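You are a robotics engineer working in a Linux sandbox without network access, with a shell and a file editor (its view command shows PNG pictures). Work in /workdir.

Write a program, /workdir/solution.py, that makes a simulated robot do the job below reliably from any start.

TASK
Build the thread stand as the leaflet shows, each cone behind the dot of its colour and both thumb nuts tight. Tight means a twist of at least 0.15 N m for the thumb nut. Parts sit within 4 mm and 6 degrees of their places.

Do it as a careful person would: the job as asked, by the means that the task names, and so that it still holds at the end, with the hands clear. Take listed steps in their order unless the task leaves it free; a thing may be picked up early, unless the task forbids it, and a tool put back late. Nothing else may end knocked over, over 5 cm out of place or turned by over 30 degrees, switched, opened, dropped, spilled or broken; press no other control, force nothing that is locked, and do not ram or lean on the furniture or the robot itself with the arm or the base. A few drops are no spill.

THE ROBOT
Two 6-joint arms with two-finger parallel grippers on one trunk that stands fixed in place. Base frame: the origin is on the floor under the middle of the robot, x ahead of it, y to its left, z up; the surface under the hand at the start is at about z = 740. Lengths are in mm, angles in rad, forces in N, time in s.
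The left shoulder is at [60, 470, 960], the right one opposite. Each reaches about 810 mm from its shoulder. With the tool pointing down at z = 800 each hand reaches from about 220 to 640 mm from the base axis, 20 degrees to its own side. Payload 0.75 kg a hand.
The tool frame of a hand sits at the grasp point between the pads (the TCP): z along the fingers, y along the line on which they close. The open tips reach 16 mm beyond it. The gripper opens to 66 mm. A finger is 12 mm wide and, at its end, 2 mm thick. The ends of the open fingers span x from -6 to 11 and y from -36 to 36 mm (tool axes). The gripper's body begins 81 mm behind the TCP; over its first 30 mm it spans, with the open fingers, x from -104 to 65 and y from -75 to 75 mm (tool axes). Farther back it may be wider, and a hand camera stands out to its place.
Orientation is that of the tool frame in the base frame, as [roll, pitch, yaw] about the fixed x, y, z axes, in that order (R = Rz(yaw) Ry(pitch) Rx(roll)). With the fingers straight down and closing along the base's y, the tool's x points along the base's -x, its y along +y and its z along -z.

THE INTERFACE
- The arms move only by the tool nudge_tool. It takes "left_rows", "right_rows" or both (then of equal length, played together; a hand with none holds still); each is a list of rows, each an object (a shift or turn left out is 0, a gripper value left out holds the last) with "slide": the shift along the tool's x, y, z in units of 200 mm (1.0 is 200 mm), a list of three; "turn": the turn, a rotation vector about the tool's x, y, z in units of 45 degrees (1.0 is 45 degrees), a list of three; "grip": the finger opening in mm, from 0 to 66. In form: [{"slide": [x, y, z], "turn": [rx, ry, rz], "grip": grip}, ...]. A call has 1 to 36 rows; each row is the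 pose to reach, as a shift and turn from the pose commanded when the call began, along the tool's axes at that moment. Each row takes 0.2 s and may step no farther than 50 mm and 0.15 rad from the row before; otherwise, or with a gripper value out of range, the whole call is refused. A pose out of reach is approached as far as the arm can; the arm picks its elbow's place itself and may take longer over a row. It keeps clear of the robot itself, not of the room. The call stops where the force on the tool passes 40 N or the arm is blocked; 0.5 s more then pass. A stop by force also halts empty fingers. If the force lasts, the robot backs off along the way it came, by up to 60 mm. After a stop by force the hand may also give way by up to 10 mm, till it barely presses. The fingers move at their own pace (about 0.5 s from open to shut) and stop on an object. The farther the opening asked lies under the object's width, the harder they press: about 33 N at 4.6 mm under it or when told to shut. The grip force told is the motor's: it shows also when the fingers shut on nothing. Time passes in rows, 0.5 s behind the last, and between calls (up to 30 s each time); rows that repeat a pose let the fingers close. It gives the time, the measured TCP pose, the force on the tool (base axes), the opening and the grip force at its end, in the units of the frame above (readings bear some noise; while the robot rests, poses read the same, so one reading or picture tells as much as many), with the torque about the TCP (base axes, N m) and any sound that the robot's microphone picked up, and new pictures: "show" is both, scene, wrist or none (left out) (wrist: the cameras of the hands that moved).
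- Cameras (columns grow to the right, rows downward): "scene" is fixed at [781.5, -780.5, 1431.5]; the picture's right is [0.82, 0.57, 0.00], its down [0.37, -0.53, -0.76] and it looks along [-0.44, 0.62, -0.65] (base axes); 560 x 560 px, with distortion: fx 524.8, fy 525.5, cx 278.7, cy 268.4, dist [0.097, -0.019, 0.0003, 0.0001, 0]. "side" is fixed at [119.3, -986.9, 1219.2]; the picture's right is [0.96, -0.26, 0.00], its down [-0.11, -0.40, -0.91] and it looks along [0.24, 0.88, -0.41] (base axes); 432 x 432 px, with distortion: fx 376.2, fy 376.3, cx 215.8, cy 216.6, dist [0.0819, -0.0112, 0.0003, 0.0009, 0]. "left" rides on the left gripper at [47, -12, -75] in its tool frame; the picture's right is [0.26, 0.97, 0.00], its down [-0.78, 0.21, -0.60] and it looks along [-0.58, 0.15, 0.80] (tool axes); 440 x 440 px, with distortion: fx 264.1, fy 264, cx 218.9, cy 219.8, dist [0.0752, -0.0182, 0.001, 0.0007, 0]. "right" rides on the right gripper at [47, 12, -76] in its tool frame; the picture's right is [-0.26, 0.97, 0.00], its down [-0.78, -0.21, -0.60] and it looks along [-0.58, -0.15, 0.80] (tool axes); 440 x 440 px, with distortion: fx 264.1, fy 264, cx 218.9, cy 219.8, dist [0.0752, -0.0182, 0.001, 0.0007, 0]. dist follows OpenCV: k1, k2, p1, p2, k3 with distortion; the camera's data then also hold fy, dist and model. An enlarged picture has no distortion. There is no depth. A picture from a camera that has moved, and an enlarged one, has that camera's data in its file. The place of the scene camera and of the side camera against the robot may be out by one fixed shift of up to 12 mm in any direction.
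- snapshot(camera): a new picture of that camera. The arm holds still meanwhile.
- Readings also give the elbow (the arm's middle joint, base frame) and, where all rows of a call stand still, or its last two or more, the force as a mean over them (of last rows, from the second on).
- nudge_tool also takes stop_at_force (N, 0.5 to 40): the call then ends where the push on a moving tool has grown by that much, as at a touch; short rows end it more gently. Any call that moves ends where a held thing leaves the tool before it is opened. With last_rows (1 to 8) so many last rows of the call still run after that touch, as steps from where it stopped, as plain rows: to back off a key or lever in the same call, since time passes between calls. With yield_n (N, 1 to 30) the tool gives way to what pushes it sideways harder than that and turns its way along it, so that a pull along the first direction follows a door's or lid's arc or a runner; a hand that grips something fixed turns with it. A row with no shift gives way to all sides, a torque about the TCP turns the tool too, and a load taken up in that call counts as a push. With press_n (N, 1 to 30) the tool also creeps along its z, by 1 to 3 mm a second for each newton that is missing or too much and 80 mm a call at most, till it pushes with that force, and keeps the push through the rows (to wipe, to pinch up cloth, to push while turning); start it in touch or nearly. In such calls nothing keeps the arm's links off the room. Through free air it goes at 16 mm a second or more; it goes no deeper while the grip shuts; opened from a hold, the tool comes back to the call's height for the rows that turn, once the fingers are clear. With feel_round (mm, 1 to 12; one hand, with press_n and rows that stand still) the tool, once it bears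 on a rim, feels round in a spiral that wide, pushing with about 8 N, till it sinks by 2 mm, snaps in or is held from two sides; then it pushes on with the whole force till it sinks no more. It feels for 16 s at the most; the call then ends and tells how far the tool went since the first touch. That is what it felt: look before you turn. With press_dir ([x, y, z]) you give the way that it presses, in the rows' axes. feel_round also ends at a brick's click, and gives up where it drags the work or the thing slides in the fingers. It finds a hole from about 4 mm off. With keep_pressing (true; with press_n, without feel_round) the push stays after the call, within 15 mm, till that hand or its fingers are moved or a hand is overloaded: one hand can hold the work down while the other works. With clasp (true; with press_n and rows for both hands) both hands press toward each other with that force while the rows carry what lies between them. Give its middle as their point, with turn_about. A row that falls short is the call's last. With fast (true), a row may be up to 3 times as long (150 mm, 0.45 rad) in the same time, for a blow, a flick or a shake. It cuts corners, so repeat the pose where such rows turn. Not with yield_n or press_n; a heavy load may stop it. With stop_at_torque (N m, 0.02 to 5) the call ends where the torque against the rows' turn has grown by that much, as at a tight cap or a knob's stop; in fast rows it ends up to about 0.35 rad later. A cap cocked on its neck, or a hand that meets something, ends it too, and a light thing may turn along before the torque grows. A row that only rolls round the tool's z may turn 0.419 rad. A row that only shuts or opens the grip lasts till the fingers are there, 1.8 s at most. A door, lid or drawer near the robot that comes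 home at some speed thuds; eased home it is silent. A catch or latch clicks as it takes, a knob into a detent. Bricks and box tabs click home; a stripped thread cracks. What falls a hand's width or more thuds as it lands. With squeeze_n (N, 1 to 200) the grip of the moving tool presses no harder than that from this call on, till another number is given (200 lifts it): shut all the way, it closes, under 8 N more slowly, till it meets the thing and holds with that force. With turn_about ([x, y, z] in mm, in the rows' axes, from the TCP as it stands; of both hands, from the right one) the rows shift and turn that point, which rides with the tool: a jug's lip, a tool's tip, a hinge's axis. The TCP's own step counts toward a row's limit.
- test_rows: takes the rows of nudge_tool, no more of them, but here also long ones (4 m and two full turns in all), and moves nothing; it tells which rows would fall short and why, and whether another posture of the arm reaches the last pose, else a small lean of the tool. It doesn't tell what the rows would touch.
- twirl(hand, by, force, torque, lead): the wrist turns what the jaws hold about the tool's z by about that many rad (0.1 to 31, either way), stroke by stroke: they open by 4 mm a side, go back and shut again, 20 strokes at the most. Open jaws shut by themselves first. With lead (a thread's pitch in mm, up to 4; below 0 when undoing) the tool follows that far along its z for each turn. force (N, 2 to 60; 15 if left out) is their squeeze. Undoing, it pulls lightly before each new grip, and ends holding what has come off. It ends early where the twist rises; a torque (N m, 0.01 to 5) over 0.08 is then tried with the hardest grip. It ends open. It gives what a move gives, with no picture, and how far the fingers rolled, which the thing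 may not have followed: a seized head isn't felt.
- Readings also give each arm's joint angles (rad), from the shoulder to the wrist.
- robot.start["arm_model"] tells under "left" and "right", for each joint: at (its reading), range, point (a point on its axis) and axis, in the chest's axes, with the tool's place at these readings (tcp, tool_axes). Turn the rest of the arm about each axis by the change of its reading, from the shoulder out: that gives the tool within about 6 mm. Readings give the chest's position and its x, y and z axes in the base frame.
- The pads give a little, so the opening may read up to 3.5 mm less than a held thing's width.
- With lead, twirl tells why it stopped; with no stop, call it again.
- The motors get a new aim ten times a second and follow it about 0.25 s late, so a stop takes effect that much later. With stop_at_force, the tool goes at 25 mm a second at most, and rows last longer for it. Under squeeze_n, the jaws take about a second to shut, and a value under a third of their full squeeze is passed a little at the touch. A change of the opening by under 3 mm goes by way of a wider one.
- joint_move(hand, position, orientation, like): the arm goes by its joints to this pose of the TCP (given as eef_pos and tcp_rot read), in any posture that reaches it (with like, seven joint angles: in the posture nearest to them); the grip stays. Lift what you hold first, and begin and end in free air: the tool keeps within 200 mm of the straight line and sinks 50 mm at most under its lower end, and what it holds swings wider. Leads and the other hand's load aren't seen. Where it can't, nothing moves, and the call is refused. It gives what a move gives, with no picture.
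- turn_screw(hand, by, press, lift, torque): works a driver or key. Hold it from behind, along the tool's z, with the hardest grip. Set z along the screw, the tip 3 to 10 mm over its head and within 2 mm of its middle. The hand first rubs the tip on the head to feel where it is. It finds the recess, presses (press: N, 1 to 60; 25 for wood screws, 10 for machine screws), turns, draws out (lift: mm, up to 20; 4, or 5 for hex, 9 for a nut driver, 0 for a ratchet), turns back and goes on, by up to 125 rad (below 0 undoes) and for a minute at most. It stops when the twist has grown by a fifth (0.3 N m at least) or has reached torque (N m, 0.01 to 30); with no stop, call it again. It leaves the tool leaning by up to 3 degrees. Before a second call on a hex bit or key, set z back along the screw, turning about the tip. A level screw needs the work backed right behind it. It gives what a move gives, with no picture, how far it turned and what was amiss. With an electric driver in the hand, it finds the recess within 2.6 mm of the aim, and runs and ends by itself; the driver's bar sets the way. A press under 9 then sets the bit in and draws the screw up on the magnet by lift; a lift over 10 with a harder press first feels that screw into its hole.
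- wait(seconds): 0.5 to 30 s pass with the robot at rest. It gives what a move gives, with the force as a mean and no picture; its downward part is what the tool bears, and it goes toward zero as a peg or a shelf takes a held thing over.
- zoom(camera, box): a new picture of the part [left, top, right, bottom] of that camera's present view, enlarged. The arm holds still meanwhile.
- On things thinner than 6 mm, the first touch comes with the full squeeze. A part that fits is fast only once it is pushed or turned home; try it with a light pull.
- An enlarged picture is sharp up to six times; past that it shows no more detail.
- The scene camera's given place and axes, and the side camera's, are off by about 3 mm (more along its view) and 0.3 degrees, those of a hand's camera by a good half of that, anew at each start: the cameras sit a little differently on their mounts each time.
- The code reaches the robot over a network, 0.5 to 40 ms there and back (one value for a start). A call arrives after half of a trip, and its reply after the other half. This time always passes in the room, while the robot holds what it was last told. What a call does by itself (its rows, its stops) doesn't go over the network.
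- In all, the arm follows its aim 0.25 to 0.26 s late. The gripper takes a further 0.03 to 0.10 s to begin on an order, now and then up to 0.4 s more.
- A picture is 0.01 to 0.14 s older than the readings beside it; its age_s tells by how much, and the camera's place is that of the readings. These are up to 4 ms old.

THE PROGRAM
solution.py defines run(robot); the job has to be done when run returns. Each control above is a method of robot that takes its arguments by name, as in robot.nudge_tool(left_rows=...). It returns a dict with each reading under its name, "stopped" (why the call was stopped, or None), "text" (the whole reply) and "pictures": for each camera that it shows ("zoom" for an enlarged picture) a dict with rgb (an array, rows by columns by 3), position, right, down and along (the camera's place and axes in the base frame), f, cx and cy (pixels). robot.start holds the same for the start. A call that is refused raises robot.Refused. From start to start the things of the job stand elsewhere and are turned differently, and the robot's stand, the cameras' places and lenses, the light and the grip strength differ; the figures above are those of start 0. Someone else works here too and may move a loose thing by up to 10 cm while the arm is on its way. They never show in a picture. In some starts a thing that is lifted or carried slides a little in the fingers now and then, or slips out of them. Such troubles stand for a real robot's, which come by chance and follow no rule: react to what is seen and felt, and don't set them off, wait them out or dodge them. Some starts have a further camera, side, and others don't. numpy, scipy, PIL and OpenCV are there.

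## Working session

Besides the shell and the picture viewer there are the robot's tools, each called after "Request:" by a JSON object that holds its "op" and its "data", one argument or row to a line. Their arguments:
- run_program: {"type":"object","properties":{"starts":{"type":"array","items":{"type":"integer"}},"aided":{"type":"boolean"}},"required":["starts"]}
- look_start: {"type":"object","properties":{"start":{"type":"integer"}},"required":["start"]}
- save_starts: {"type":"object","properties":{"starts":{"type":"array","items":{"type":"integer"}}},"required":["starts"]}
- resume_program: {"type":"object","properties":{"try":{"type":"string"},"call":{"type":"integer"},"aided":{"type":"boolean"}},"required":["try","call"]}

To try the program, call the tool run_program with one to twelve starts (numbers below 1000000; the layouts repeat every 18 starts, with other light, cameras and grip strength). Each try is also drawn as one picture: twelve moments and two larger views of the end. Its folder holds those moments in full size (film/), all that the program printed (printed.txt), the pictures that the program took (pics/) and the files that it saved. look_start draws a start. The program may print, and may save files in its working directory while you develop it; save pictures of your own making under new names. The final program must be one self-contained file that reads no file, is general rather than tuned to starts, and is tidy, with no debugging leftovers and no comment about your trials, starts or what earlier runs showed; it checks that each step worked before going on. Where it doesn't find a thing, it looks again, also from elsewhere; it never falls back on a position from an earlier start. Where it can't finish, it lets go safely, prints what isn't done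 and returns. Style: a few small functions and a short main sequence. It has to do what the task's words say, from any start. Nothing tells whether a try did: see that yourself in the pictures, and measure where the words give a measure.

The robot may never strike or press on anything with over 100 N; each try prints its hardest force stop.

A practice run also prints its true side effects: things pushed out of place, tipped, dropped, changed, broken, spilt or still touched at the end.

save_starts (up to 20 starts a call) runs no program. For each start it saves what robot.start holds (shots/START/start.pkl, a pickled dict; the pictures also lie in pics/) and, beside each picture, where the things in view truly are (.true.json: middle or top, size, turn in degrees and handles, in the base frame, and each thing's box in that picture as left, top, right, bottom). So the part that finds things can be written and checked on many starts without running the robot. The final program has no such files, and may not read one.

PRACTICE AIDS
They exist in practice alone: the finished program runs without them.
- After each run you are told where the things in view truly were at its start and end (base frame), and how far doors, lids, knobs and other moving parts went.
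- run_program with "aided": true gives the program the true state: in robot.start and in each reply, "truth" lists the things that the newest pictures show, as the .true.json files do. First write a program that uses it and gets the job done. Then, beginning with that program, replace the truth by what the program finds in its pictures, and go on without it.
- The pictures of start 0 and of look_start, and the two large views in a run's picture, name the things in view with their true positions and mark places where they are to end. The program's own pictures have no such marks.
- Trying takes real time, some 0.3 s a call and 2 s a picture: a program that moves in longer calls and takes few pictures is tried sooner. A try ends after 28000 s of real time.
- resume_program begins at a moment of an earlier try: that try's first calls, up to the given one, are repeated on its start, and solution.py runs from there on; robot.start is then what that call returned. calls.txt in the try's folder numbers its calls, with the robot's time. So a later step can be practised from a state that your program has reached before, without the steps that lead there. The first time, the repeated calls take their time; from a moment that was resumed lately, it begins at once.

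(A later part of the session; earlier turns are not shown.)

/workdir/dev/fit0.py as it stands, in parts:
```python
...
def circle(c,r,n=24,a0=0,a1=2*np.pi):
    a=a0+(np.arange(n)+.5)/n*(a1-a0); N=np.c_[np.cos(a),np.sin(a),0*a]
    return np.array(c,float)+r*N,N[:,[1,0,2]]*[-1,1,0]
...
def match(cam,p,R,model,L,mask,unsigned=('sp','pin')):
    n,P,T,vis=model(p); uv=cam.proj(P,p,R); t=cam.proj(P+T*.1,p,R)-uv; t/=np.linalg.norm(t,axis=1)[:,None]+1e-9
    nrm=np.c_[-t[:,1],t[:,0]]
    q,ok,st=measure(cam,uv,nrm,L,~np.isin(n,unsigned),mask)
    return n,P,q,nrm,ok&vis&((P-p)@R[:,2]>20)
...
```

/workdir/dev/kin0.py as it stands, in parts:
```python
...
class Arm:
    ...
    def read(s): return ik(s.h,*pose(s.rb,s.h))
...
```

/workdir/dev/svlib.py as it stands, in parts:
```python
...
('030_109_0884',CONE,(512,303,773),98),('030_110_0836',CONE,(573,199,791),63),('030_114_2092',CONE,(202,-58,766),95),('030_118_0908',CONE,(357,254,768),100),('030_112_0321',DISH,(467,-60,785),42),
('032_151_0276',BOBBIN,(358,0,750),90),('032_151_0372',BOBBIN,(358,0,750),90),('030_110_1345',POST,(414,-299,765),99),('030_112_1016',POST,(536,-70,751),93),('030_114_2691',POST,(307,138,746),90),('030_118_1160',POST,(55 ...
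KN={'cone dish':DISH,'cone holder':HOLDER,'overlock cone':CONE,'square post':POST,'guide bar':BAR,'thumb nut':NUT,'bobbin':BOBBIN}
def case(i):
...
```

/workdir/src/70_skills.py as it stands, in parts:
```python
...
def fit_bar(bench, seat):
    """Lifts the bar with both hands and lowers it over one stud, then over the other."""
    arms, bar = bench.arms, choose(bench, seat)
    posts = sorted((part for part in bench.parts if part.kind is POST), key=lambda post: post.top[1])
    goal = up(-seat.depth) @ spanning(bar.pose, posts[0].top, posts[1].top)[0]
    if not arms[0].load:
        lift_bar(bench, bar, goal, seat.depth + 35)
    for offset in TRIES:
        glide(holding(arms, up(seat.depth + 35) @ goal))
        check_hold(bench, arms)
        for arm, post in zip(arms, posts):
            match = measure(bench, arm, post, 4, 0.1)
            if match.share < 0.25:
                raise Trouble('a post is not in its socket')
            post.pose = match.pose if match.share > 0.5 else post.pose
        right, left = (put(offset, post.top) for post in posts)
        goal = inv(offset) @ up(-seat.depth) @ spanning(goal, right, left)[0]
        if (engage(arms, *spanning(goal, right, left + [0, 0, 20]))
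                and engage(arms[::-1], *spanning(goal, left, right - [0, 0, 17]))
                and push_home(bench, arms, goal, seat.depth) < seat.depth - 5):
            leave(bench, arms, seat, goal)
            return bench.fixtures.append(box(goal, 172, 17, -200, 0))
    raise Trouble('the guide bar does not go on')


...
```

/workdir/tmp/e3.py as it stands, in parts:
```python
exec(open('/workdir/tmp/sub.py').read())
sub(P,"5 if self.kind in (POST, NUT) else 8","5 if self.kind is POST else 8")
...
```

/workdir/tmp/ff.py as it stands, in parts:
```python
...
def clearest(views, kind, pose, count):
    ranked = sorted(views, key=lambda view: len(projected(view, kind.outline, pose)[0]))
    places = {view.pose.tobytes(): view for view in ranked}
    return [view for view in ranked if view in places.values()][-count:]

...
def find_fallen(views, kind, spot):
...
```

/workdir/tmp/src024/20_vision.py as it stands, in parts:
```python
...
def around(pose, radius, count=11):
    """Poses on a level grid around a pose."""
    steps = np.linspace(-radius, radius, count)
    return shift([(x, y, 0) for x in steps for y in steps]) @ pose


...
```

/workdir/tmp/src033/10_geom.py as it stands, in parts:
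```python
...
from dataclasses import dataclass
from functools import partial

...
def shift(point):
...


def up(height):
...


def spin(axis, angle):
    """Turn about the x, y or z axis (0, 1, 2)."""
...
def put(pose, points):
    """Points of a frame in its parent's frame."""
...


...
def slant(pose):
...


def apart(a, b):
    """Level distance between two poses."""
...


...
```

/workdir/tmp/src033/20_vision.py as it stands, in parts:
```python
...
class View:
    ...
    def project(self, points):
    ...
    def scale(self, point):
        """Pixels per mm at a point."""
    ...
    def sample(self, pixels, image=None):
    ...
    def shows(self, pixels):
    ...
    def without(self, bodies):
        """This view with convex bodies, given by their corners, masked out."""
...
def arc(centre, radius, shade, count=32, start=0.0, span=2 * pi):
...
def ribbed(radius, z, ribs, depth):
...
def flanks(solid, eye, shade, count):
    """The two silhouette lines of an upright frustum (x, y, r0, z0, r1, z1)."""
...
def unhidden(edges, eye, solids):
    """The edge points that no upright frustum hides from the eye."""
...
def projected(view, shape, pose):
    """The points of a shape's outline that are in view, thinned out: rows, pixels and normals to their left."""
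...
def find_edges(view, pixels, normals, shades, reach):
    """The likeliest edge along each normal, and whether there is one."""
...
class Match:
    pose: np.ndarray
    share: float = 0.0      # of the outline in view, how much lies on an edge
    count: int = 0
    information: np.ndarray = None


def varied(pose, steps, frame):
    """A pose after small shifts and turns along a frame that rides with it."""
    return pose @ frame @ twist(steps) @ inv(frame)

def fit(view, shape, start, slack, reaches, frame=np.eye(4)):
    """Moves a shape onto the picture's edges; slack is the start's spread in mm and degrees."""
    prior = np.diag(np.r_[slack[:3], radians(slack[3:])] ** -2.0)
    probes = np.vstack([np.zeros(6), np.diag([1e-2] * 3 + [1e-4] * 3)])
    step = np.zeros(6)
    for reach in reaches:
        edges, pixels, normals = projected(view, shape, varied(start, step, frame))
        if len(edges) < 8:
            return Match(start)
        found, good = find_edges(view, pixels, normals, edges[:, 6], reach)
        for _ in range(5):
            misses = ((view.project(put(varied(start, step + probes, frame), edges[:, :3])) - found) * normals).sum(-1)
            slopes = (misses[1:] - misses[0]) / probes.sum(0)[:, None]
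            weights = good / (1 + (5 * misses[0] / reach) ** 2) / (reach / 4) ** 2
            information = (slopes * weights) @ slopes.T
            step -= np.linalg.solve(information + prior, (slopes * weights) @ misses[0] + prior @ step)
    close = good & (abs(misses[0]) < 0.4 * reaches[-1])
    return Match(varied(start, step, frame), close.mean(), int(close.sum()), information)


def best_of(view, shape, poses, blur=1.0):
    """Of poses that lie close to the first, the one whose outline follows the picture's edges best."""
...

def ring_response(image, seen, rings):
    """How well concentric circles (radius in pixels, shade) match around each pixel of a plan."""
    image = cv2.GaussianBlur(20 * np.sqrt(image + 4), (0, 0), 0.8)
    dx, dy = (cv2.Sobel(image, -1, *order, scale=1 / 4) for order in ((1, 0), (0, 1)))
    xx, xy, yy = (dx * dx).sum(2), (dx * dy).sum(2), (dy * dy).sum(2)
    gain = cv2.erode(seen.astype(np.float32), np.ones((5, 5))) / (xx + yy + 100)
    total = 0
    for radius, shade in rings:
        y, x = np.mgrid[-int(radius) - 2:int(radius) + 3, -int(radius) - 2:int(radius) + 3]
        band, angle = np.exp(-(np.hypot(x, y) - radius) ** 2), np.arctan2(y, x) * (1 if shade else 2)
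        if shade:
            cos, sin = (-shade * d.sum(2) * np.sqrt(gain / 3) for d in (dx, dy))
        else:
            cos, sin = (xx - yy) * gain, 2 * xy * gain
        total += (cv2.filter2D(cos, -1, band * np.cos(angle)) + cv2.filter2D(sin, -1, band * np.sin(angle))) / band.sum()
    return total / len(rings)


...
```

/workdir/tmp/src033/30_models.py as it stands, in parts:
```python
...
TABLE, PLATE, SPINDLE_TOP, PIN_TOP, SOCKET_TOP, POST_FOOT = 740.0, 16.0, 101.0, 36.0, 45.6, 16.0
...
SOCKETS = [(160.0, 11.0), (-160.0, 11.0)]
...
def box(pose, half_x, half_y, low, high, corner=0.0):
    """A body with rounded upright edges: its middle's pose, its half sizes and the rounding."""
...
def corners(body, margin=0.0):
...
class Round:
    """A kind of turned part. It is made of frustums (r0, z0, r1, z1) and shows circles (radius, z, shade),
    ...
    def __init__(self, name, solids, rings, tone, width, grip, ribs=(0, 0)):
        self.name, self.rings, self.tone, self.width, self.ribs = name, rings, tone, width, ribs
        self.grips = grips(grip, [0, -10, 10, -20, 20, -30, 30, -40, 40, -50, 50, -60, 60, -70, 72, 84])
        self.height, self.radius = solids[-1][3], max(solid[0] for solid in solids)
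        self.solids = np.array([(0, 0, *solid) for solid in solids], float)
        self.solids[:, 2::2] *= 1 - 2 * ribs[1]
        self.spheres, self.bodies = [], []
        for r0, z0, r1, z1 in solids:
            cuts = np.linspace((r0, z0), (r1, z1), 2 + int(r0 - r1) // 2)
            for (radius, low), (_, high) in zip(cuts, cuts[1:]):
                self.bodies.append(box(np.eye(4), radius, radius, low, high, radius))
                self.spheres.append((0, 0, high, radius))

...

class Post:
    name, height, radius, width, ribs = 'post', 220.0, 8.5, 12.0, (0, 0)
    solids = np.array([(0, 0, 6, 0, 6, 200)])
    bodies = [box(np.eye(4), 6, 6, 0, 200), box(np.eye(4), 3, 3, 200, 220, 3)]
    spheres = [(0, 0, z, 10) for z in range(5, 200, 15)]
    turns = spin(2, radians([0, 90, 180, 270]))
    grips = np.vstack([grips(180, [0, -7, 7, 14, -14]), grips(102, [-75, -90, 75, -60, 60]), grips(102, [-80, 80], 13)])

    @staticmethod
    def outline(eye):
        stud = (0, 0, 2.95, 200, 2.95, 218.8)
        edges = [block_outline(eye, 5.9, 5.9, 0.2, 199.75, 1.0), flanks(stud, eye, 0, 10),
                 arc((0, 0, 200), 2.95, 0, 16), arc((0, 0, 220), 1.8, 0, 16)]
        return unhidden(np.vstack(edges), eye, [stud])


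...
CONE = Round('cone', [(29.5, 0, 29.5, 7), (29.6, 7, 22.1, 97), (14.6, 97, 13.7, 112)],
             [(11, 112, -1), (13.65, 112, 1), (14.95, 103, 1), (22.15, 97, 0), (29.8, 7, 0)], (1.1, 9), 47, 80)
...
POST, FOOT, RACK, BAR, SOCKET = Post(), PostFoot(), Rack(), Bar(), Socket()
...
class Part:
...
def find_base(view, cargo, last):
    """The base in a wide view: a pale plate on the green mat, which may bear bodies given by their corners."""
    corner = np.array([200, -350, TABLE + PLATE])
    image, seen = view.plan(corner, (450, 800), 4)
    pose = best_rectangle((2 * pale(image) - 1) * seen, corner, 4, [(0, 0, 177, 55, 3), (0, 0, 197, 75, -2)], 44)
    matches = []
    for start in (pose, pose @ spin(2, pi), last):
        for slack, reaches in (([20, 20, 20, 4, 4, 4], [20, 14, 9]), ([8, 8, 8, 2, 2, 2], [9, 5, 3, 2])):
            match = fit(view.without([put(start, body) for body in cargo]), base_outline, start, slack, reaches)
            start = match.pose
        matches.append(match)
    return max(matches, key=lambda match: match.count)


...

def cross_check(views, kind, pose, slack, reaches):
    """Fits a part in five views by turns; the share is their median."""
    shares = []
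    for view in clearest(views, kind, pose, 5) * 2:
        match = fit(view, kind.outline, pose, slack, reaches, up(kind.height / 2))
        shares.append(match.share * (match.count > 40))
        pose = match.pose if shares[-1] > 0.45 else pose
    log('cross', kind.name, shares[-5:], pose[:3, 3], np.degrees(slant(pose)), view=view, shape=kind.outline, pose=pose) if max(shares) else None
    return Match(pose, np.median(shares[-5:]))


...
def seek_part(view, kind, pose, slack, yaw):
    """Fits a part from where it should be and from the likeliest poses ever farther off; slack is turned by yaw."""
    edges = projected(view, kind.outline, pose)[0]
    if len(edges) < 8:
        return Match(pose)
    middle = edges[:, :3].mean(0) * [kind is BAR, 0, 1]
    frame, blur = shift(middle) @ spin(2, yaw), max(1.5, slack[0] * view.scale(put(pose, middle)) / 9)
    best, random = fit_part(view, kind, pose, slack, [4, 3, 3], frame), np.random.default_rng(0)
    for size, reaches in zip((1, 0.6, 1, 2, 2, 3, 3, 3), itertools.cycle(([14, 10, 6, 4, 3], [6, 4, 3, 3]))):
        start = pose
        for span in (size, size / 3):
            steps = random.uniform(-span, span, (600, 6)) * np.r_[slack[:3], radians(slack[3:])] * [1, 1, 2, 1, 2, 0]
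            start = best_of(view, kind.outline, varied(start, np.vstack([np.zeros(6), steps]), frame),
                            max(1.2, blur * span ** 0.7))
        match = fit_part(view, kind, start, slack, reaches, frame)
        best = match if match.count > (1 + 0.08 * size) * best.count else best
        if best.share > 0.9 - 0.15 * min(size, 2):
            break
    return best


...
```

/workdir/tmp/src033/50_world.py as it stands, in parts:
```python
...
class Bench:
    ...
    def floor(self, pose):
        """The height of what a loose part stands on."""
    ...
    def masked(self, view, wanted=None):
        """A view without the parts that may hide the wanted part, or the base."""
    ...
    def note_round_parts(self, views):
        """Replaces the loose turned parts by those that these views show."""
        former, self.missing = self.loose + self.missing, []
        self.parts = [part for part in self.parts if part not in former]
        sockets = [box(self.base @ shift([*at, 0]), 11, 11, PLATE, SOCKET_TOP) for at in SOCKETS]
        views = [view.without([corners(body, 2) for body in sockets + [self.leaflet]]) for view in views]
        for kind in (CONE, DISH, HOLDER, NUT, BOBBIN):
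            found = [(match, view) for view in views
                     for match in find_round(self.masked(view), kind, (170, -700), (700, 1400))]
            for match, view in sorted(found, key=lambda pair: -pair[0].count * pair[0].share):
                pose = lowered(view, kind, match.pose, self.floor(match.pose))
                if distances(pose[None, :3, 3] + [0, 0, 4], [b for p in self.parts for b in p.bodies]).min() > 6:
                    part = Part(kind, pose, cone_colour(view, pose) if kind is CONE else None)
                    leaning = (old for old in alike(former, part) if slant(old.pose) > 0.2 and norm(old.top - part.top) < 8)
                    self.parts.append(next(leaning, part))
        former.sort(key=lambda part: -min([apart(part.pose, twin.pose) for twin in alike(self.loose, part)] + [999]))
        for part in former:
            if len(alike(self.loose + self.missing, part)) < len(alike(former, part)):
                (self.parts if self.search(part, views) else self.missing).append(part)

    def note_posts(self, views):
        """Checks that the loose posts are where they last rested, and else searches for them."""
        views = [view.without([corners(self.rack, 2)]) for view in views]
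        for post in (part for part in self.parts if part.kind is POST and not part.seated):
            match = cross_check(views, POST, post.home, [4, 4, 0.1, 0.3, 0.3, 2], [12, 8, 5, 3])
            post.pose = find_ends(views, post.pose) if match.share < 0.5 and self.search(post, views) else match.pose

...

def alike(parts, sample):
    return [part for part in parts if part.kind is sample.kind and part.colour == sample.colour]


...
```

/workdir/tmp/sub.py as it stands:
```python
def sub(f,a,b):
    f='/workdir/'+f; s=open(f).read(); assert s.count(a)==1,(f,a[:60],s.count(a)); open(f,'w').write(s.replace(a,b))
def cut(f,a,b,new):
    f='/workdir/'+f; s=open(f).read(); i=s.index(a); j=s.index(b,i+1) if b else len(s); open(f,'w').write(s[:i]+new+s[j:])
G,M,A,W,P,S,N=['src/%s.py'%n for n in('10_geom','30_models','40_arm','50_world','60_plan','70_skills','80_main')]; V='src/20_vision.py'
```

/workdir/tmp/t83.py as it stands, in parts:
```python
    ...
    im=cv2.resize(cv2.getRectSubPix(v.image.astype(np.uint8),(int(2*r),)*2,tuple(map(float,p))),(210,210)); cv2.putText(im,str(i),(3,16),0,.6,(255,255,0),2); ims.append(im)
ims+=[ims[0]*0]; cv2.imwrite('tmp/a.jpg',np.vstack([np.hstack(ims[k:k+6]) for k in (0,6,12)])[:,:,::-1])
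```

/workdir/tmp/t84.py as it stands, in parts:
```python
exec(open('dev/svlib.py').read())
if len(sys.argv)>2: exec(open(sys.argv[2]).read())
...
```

```bash
cd /workdir && cat >> tmp/ff.py <<'E'
def outline(self, eye, relief=1):
    edges = [arc((0, 0, z), radius, shade*np.sign(eye[2]-z)) for radius, z, shade in self.rings]
    if self.ribs[0]:
        edges[1:] = [ribbed(radius, z, self.ribs[0], relief * self.ribs[1]) for radius, z, _ in self.rings[1:]]
    if not self.ribs[0] or eye[2] < norm(eye[:2]):
        edges += [flanks(solid*[1,1,1+1.7*self.ribs[1],1,1+1.7*self.ribs[1],1], eye, 0, int((solid[5] - solid[3]) / min(4,self.height/16))) for solid in self.solids]
    if self is CONE and eye[2] < norm(eye[:2]): edges.append(arc((0,0,0),29.6,0))
    return unhidden(np.vstack(edges), eye, self.solids)
Round.outline=outline
E
cat > tmp/t85.py <<'E'
exec(open('dev/svlib.py').read())
if len(sys.argv)>2: exec(open(sys.argv[2]).read())
rows=[]
for i in eval(sys.argv[1]):
    B,V,kind,c,tilt,col=case(i); V=[B.masked(v) for v in V]; s=shift([*c[:2],0]); m=find_fallen(V,kind,up(B.floor(s))@s); print(i,m.share,m.count,put(m.pose,[0,0,kind.height/2]),np.degrees(slant(m.pose))); ims=[]
    for v in clearest(V,kind,m.pose,5):
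        p=v.project(c); r=kind.height*.6+kind.radius; r*=v.scale(c); im=cv2.resize(cv2.getRectSubPix(v.image.astype(np.uint8),(int(2*r),)*2,tuple(map(float,p))),(250,250),interpolation=cv2.INTER_CUBIC)
        for a in projected(v,kind.outline,m.pose)[1]: cv2.circle(im,tuple(((a-p)*250/int(2*r)+124.5).round().astype(int)),1,(255,0,255),-1)
        ims.append(im)
    rows.append(np.hstack(ims))
cv2.imwrite('tmp/a.jpg',np.vstack(rows)[:,:,::-1])
E
python3 tmp/t85.py 0,10,8,12 tmp/ff.py
```

```text
0 0.5137844611528822 205 [392.03 211.45 766.15] 100.44869798571325
10 0.7135416666666666 137 [365.    -3.35 748.93] 100.57041752753636
8 0.6363636363636364 364 [357.02 253.33 769.15] 98.74520635634265
12 0.5542763157894737 337 [ 395.24 -299.54  752.91] 98.84486590271831
```

View /workdir/tmp/a.jpg

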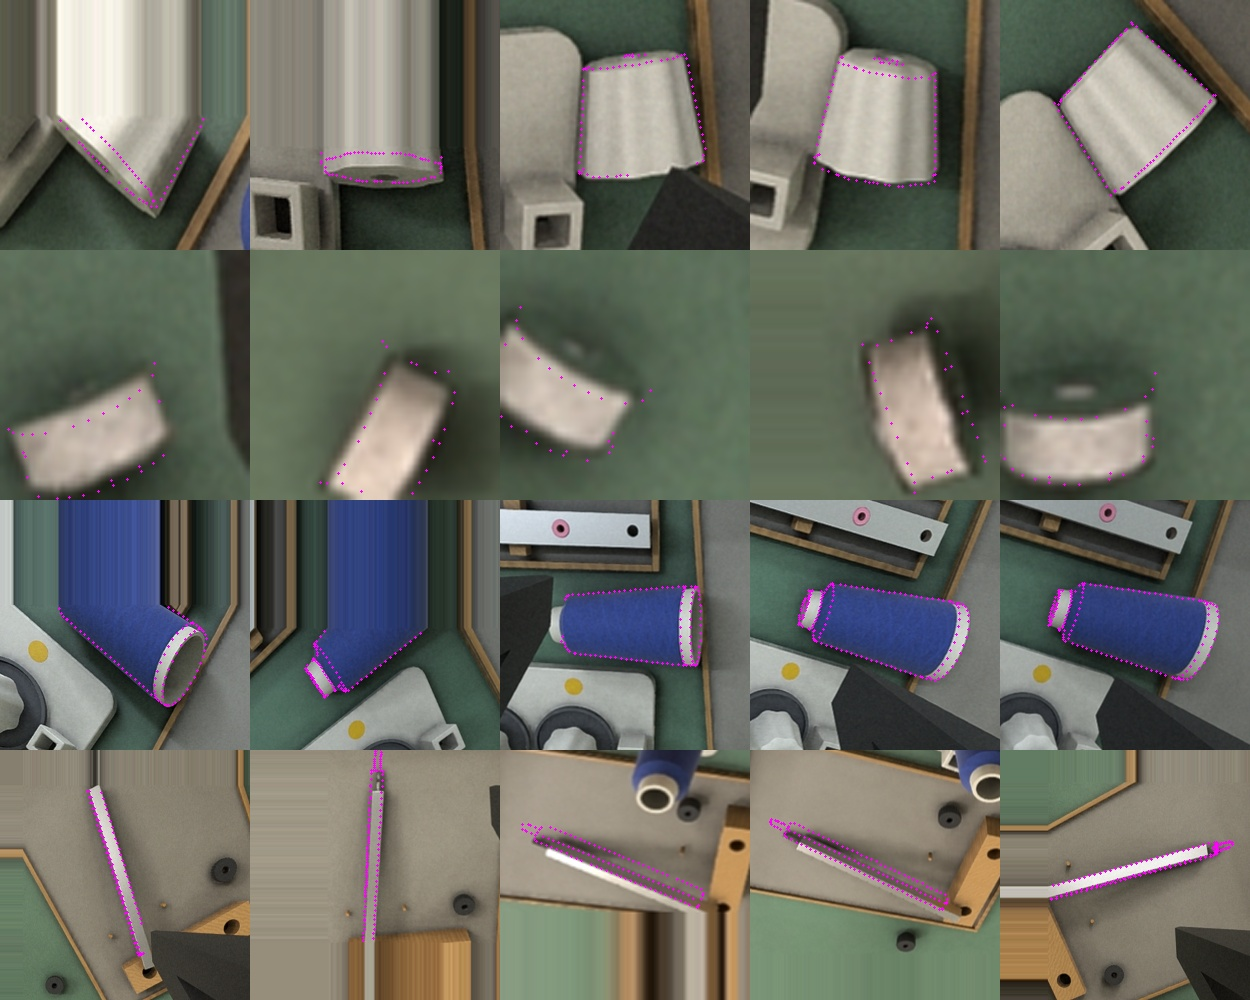

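```bash
cd /workdir && cat > tmp/e.py <<'E'
exec(open('/workdir/tmp/sub.py').read())
cut(V,"def fit(view","def ring_response",'''def fit(views, shape, start, slack, reaches, frame=np.eye(4)):
    """Moves a shape onto the pictures' edges; slack is the start's spread in mm and degrees."""
    prior = np.diag(np.r_[slack[:3], radians(slack[3:])] ** -2.0)
    probes = np.vstack([np.zeros(6), np.diag([1e-2] * 3 + [1e-4] * 3)])
    step = np.zeros(6)
    for reach in reaches:
        outlines = [(view, *projected(view, shape, varied(start, step, frame))) for view in views]
        sightings = [(view, edges[:, :3], normals, *find_edges(view, pixels, normals, edges[:, 6], reach))
                     for view, edges, pixels, normals in outlines if len(edges) >= 8]
        if not sightings:
            return Match(start)
        good = np.hstack([sighting[-1] for sighting in sightings])
        for _ in range(5):
            poses = varied(start, step + probes, frame)
            misses = np.hstack([((view.project(put(poses, points)) - found) * normals).sum(-1)
                                for view, points, normals, found, _ in sightings])
            slopes = (misses[1:] - misses[0]) / probes.sum(0)[:, None]
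            weights = good / (1 + (5 * misses[0] / reach) ** 2) / (reach / 4) ** 2
            information = (slopes * weights) @ slopes.T
            step -= np.linalg.solve(information + prior, (slopes * weights) @ misses[0] + prior @ step)
    close = good & (abs(misses[0]) < 0.4 * reaches[-1])
    return Match(varied(start, step, frame), close.mean(), int(close.sum()), information)


@lru_cache(maxsize=8)
def softened(view, blur):
    return cv2.GaussianBlur(20 * np.sqrt(view.image + 4), (0, 0), blur)


def merits(view, shape, poses, blur):
    """How well a shape's outline follows the picture's edges, for poses that lie close to the first."""
    edges, _, normals = projected(view, shape, poses[0])
    if len(edges) < 8:
        return np.zeros(len(poses))
    pixels, image = view.project(put(poses, edges[:, :3])), softened(view, blur)
    across, along = (view.sample(pixels + blur * way, image) - view.sample(pixels - blur * way, image)
                     for way in (normals, normals[:, ::-1] * [1, -1]))
    power, stray = (across ** 2).sum(-1), (along ** 2).sum(-1)
    merit = (power * (across.sum(-1) * edges[:, 6] >= 0) - stray) / (power + stray + 150)
    return (merit * view.shows(pixels)).sum(1)


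''')
sub(G,"import partial","import lru_cache, partial")
import re
for f in (M,W,S):
    s=open(f).read(); s=re.sub(r"\bfit\(view, ","fit([view], ",s); open(f,'w').write(s)
sub(M,"fit(view.without([put(start, body) for body in cargo]), base","fit([view.without([put(start, body) for body in cargo])], base")
sub(M,"""            start = best_of(view, kind.outline, varied(start, np.vstack([np.zeros(6), steps]), frame),
                            max(1.2, blur * span ** 0.7))
""","""            poses = varied(start, np.vstack([np.zeros(6), steps]), frame)
            start = poses[merits(view, kind.outline, poses, max(1.2, blur * span ** 0.7)).argmax()]
""")
E
python3 tmp/e.py; cat > tmp/ff.py <<'E'
def clearest(views, kind, pose, count):
    ranked = sorted(views, key=lambda view: len(projected(view, kind.outline, pose)[0]))
    places = {view.pose.tobytes(): view for view in ranked}
    return [view for view in ranked if view in places.values()][-count:]

def likeliest(views, kind, poses, blur):
    k=6 if kind is POST else 2 if kind is CONE else 1
    m=sum(merits(v,lambda eye:kind.outline(eye)[::k],poses,max(1,round(blur*v.scale(poses[0,:3,3])))) for v in views); return m.max(),poses[m.argmax()]

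def verify(views,kind,pose):
    V=clearest(views,kind,pose,5)
    m=fit(V,kind.outline,pose,[5,5,5,5,5,5],[12,12,8,8,5,5],up(kind.height/2)); m.share=m.count/(m.count/max(m.share,.01)+40); return m

def find_fallen(views, kind, spot):
    middle=up(kind.height/2); r=kind.solids[:,2].max(); step=np.clip(r/4,3,7) if kind is not POST else 4
    tilts=radians([90] if kind is POST else [0,12,30,60,80,95] if kind is CONE else [0,12,35,95])
    rests=[up(r*np.sin(t)+kind.height/2*np.cos(t))@spin(2,y)@spin(1,t)@inv(middle) for t in tilts for y in np.linspace(0,2*pi,1+int(np.sin(t)*(72 if kind is POST else 24)),endpoint=False)]
    g=np.arange(-25+step/2,25,step); around=shift([(0,0,0),*itertools.product(g,g,[0])])@spot
    V=clearest(views,kind,spot@rests[-1],3)
    c=sorted((likeliest(V,kind,around@rest,step/2) for rest in rests),key=lambda p:-p[0])[:3]; out=[]
    rng=np.random.default_rng(0)
    for m,pose in c:
        V=clearest(views,kind,pose,5)
        for span in (2,1,1,.5):
            steps=rng.uniform(-span,span,(300,6))*step*np.r_[1,1,2,3/(kind.height/2+r),3/(kind.height/2+r),0]; steps[0]=0
            m,pose=likeliest(V,kind,shift(steps[:,:3])@varied(pose,steps*[0,0,0,1,1,1],middle),step/2*min(span,1))
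        out.append(verify(views,kind,pose))
    return max(out,key=lambda m:m.share)

def outline(self, eye, relief=1):
    edges = [arc((0, 0, z), radius, shade*np.sign(eye[2]-z)) for radius, z, shade in self.rings]
    if self.ribs[0]:
        edges[1:] = [ribbed(radius, z, self.ribs[0], relief * self.ribs[1]) for radius, z, _ in self.rings[1:]]
    if not self.ribs[0] or eye[2] < norm(eye[:2]):
        edges += [flanks(solid*[1,1,1+1.7*self.ribs[1],1,1+1.7*self.ribs[1],1], eye, 0, int((solid[5] - solid[3]) / min(4,self.height/16))) for solid in self.solids]
    if self is CONE and eye[2] < norm(eye[:2]): edges.append(arc((0,0,0),29.6,0))
    return unhidden(np.vstack(edges), eye, self.solids)
Round.outline=outline
E
sed -i 's/(358,0,750)/(365,-3,750)/g' dev/svlib.py
(python3 tmp/t84.py 0,2,4,6,8,10,12,14,16 tmp/ff.py > tmp/o1.txt 2>&1 & python3 tmp/t84.py 1,3,5,7,9,11,13,15 tmp/ff.py > tmp/o2.txt 2>&1; wait); sort -n tmp/o1.txt tmp/o2.txt
```

```text
0 holder 13s true [(0.66, 264, 5, 0)] false [(0.52, 232, 196, -41), (0.51, 210, 13, 68)]
1 holder 13s true [(0.64, 286, 6, 5), (0.57, 274, 8, -20)] false [(0.54, 239, 195, 68), (0.46, 79, 184, -21)]
2 cone 16s true [(0.8, 540, 6, 0)] false [(0.62, 114, 93, 8), (0.46, 363, 12, 0)]
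3 cone 17s true [(0.79, 493, 6, 0), (0.78, 492, 6, 0)] false [(0.74, 486, 179, -16), (0.69, 450, 180, -16)]
4 cone 17s true [(0.85, 651, 2, 0)] false [(0.42, 298, 32, -10), (0.4, 211, 187, 79)]
5 cone 17s true [(0.77, 468, 2, 0), (0.77, 468, 2, 0)] false [(0.49, 194, 188, 28), (0.33, 170, 192, -33)]
6 cone 17s true [(0.75, 465, 2, 0), (0.75, 463, 2, 0)] false [(0.55, 84, 184, 26), (0.46, 166, 125, 63)]
7 cone 16s true [(0.68, 271, 1, 0)] false [(0.48, 211, 62, -26), (0.43, 176, 18, 16)]
8 cone 16s true [(0.66, 395, 0, 0), (0.64, 376, 0, 0)] false [(0.6, 134, 150, -12), (0.58, 139, 179, -11)]
9 dish 14s true [(0.6, 336, 6, -1), (0.59, 329, 5, -2)] false [(0.48, 196, 136, 63), (0.42, 245, 28, 9)]
10 bobbin 15s true [(0.7, 141, 3, 13)] false [(0.54, 115, 209, 19), (0.47, 81, 171, 76)]
11 bobbin 14s true [(0.76, 151, 1, 7)] false [(0.58, 111, 211, 23), (0.49, 93, 189, -47)]
12 post 17s true [] false [(0.81, 472, 20, -17), (0.65, 388, 53, -17)]
13 post 16s true [] false [(0.74, 394, 19, -7), (0.68, 331, 16, 2)]
14 post 16s true [(0.88, 414, 1, 0), (0.86, 395, 2, -1)] false [(0.79, 382, 19, 0), (0.77, 454, 94, 0)]
15 post 17s true [(0.82, 406, 2, 0)] false [(0.72, 327, 261, 17), (0.67, 361, 21, 0)]
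16 post 16s true [(0.75, 500, 5, 0), (0.64, 407, 5, -5)] false [(0.64, 396, 35, 0), (0.63, 344, 85, 0)]
```

```bash
cd /workdir && cat > tmp/e.py <<'E'
exec(open('/workdir/tmp/sub.py').read())
cut(M,"def find_fallen(",None,'''def likeliest(views, kind, poses, blur):
    """The best (merit, pose) of poses that lie close to the first, in pictures blurred by so many mm."""
    def outline(eye):
        return kind.outline(eye)[::1 + int(kind.height / 100) ** 2]

    total = sum(merits(view, outline, poses, max(1, round(blur * view.scale(poses[0, :3, 3])))) for view in views)
    return total.max(), poses[total.argmax()]


def resting_poses(kind):
    """Poses of a part that stands, leans or lies over a point of the floor."""
    radius, half = kind.solids[:, 2].max(), kind.height / 2
    for tilt in radians([90] if kind is POST else [0, 12, 30, 60, 80, 95]):
        for yaw in np.linspace(0, 2 * pi, 1 + int(np.sin(tilt) * (72 if kind is POST else 24)), endpoint=False):
            yield up(radius * np.sin(tilt) + half * np.cos(tilt)) @ spin(2, yaw) @ spin(1, tilt) @ up(-half)


def fit_jointly(views, kind, pose):
    return fit(clearest(views, kind, pose, 5), kind.outline, pose, [5] * 6, [12, 12, 8, 8, 5, 5], up(kind.height / 2))


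def find_fallen(views, kind, spot):
    """Matches for a part that rests in any way close to a spot of the floor."""
    step, rests = np.clip(kind.height / 16, 3, 4 if kind is POST else 7), list(resting_poses(kind))
    ticks, near = np.arange(step / 2 - 25, 25, step), clearest(views, kind, spot @ rests[-1], 3)
    around = shift([(0, 0, 0), *itertools.product(ticks, ticks, [0])]) @ spot
    guesses = sorted((likeliest(near, kind, around @ rest, step / 2) for rest in rests), key=lambda pair: -pair[0])
    random, swing = np.random.default_rng(0), 3 / (kind.height / 2 + kind.radius)
    for _, pose in guesses[:3]:
        near = clearest(views, kind, pose, 5)
        for span in step * np.array([2, 1, 1, 0.5]):
            steps = np.vstack([np.zeros(6), random.uniform(-span, span, (300, 6))]) * [1, 1, 2, swing, swing, 0]
            poses = shift(steps[:, :3]) @ varied(pose, steps * [0, 0, 0, 1, 1, 1], up(kind.height / 2))
            pose = likeliest(near, kind, poses, min(span, step) / 2)[1]
        yield fit_jointly(near, kind, pose)


def find_ends(views, pose):
    """Matches for a lying post all along its own axis, either way round."""
    poses = pose @ up(110) @ spin(1, [0, pi])[:, None] @ up(np.arange(-222, 3, 8))
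    return [fit_jointly(views, POST, start) for start in poses.reshape(-1, 4, 4)]


''')
sub(M,"np.clip(kind.height / 16, 3, 4 if kind is POST else 7)","np.clip(kind.radius / 4, 3.5, 7)")
cut(M,"def clearest(","def cross_check",'''def clearest(views, kind, pose, count):
    """The views that show most of a part, each from another place."""
    ranked = sorted(views, key=lambda view: len(projected(view, kind.outline, pose)[0]))
    places = {view.pose.tobytes(): view for view in ranked}
    return [view for view in ranked if view in places.values()][-count:]


''')
cut(M,"    def outline(self, eye, relief=1):","class Post:",'''    def outline(self, eye, relief=1):
        edges = [arc((0, 0, z), radius, shade * np.sign(eye[2] - z)) for radius, z, shade in self.rings]
        from_aside = eye[2] < 0.6 * norm(eye[:2])
        if self.ribs[0]:
            edges[1:] = [ribbed(radius, z, self.ribs[0], relief * self.ribs[1]) for radius, z, _ in self.rings[1:]]
        if from_aside or not self.ribs[0]:
            spacing = 1 + self.height / 40 if from_aside else 4
            edges += [flanks(solid, eye, 0, int((solid[5] - solid[3]) / spacing)) for solid in self.solids]
        if from_aside and self.rings[-1][1] > 2:
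            edges.append(arc((0, 0, 0), self.solids[0, 2], 0))
        return unhidden(np.vstack(edges), eye, self.cores)


''')
sub(M,"""        self.solids[:, 2::2] *= 1 - 2 * ribs[1]
""","""        self.cores = self.solids * (1 - 2 * ribs[1] * np.array([0, 0, 1, 0, 1, 0]))
""")
sub(V,"""    information: np.ndarray = None
""","""    information: np.ndarray = None

    def strength(self):
        return self.share ** 3 * self.count
""")
cut(W,"            post.pose = find_ends(","def alike",'''            if match.share > 0.5 or not self.search(post, views):
                post.pose = match.pose

    def search(self, part, views):
        """Looks for a fallen part around the way along which it was carried; true if it is found."""
        rims = [corners(body, 1) for body in self.fixtures if body[1][:2].min() < 3]
        views = [self.masked(view, ignored=part).without(rims) for view in views]
        spots = shift([*itertools.product(range(200, 801, 50), range(-700, 701, 50), [0])])
        spots = spots[np.argsort(apart(spots, part.home) + apart(spots, part.pose))[:130]]
        matches = (match for spot in spots for match in find_fallen(views, part.kind, up(self.floor(spot)) @ spot))
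        best = max(matches, key=Match.strength)
        if part.kind is POST:
            best = max(find_ends(views, best.pose), key=Match.strength)
        log('search', part.kind.name, best.share, best.count, put(best.pose, [0, 0, part.kind.height / 2]), np.degrees(slant(best.pose)))
        if best.share > 0.6:
            part.pose = part.home = best.pose
        return best.share > 0.6


''')
sub(W,"self.masked(view, ignored=part)","self.masked(view)")
sub(W,"""        for post in (part for part in self.parts if part.kind is POST and not part.seated):
""","""        for post in [part for part in self.parts if part.kind is POST and not part.seated]:
            self.parts.remove(post)
""")
sub(W,"""                post.pose = match.pose

""","""                post.pose = match.pose
            self.parts.append(post)

""")
E
python3 tmp/e.py; cat > tmp/t86.py <<'E'
exec(open('dev/svlib.py').read())
def log(*a,**k):
    if a[0]=='search': print(i,a[1],'%.2f'%a[2],a[3],(a[4]-c).round(0),round(a[5]-tilt),'%.0fs'%(time.time()-t),flush=True)
for i in eval(sys.argv[1]):
    B,V,kind,c,tilt,col=case(i); t=time.time()
    sockets = [box(B.base @ shift([*at, 0]), 11, 11, PLATE, SOCKET_TOP) for at in SOCKETS]
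    V=[v.without([corners(b,2) for b in ([B.rack] if kind is POST else sockets+[B.leaflet])]) for v in V]
    B.search(Part(kind,shift(c+[-40,60,0]),col),V)
E
(timeout 570 python3 tmp/t86.py 0,2,6,12 > tmp/o1.txt 2>&1 & timeout 570 python3 tmp/t86.py 10,13,16,7 > tmp/o2.txt 2>&1; wait); sort -n tmp/o1.txt tmp/o2.txt
```

```text
0 holder 0.71 231 [-4.  3. -1.] 0 128s
2 cone 0.94 321 [-2.  5.  1.] -1 145s
6 cone 0.89 225 [-3.  0. -1.] 1 158s
10 bobbin 0.87 141 [ 1. -0. -0.] -2 129s
13 post 0.90 359 [ -3. -20.   3.] -7 181s
16 post 0.80 478 [-6. -2.  0.] 0 189s
```

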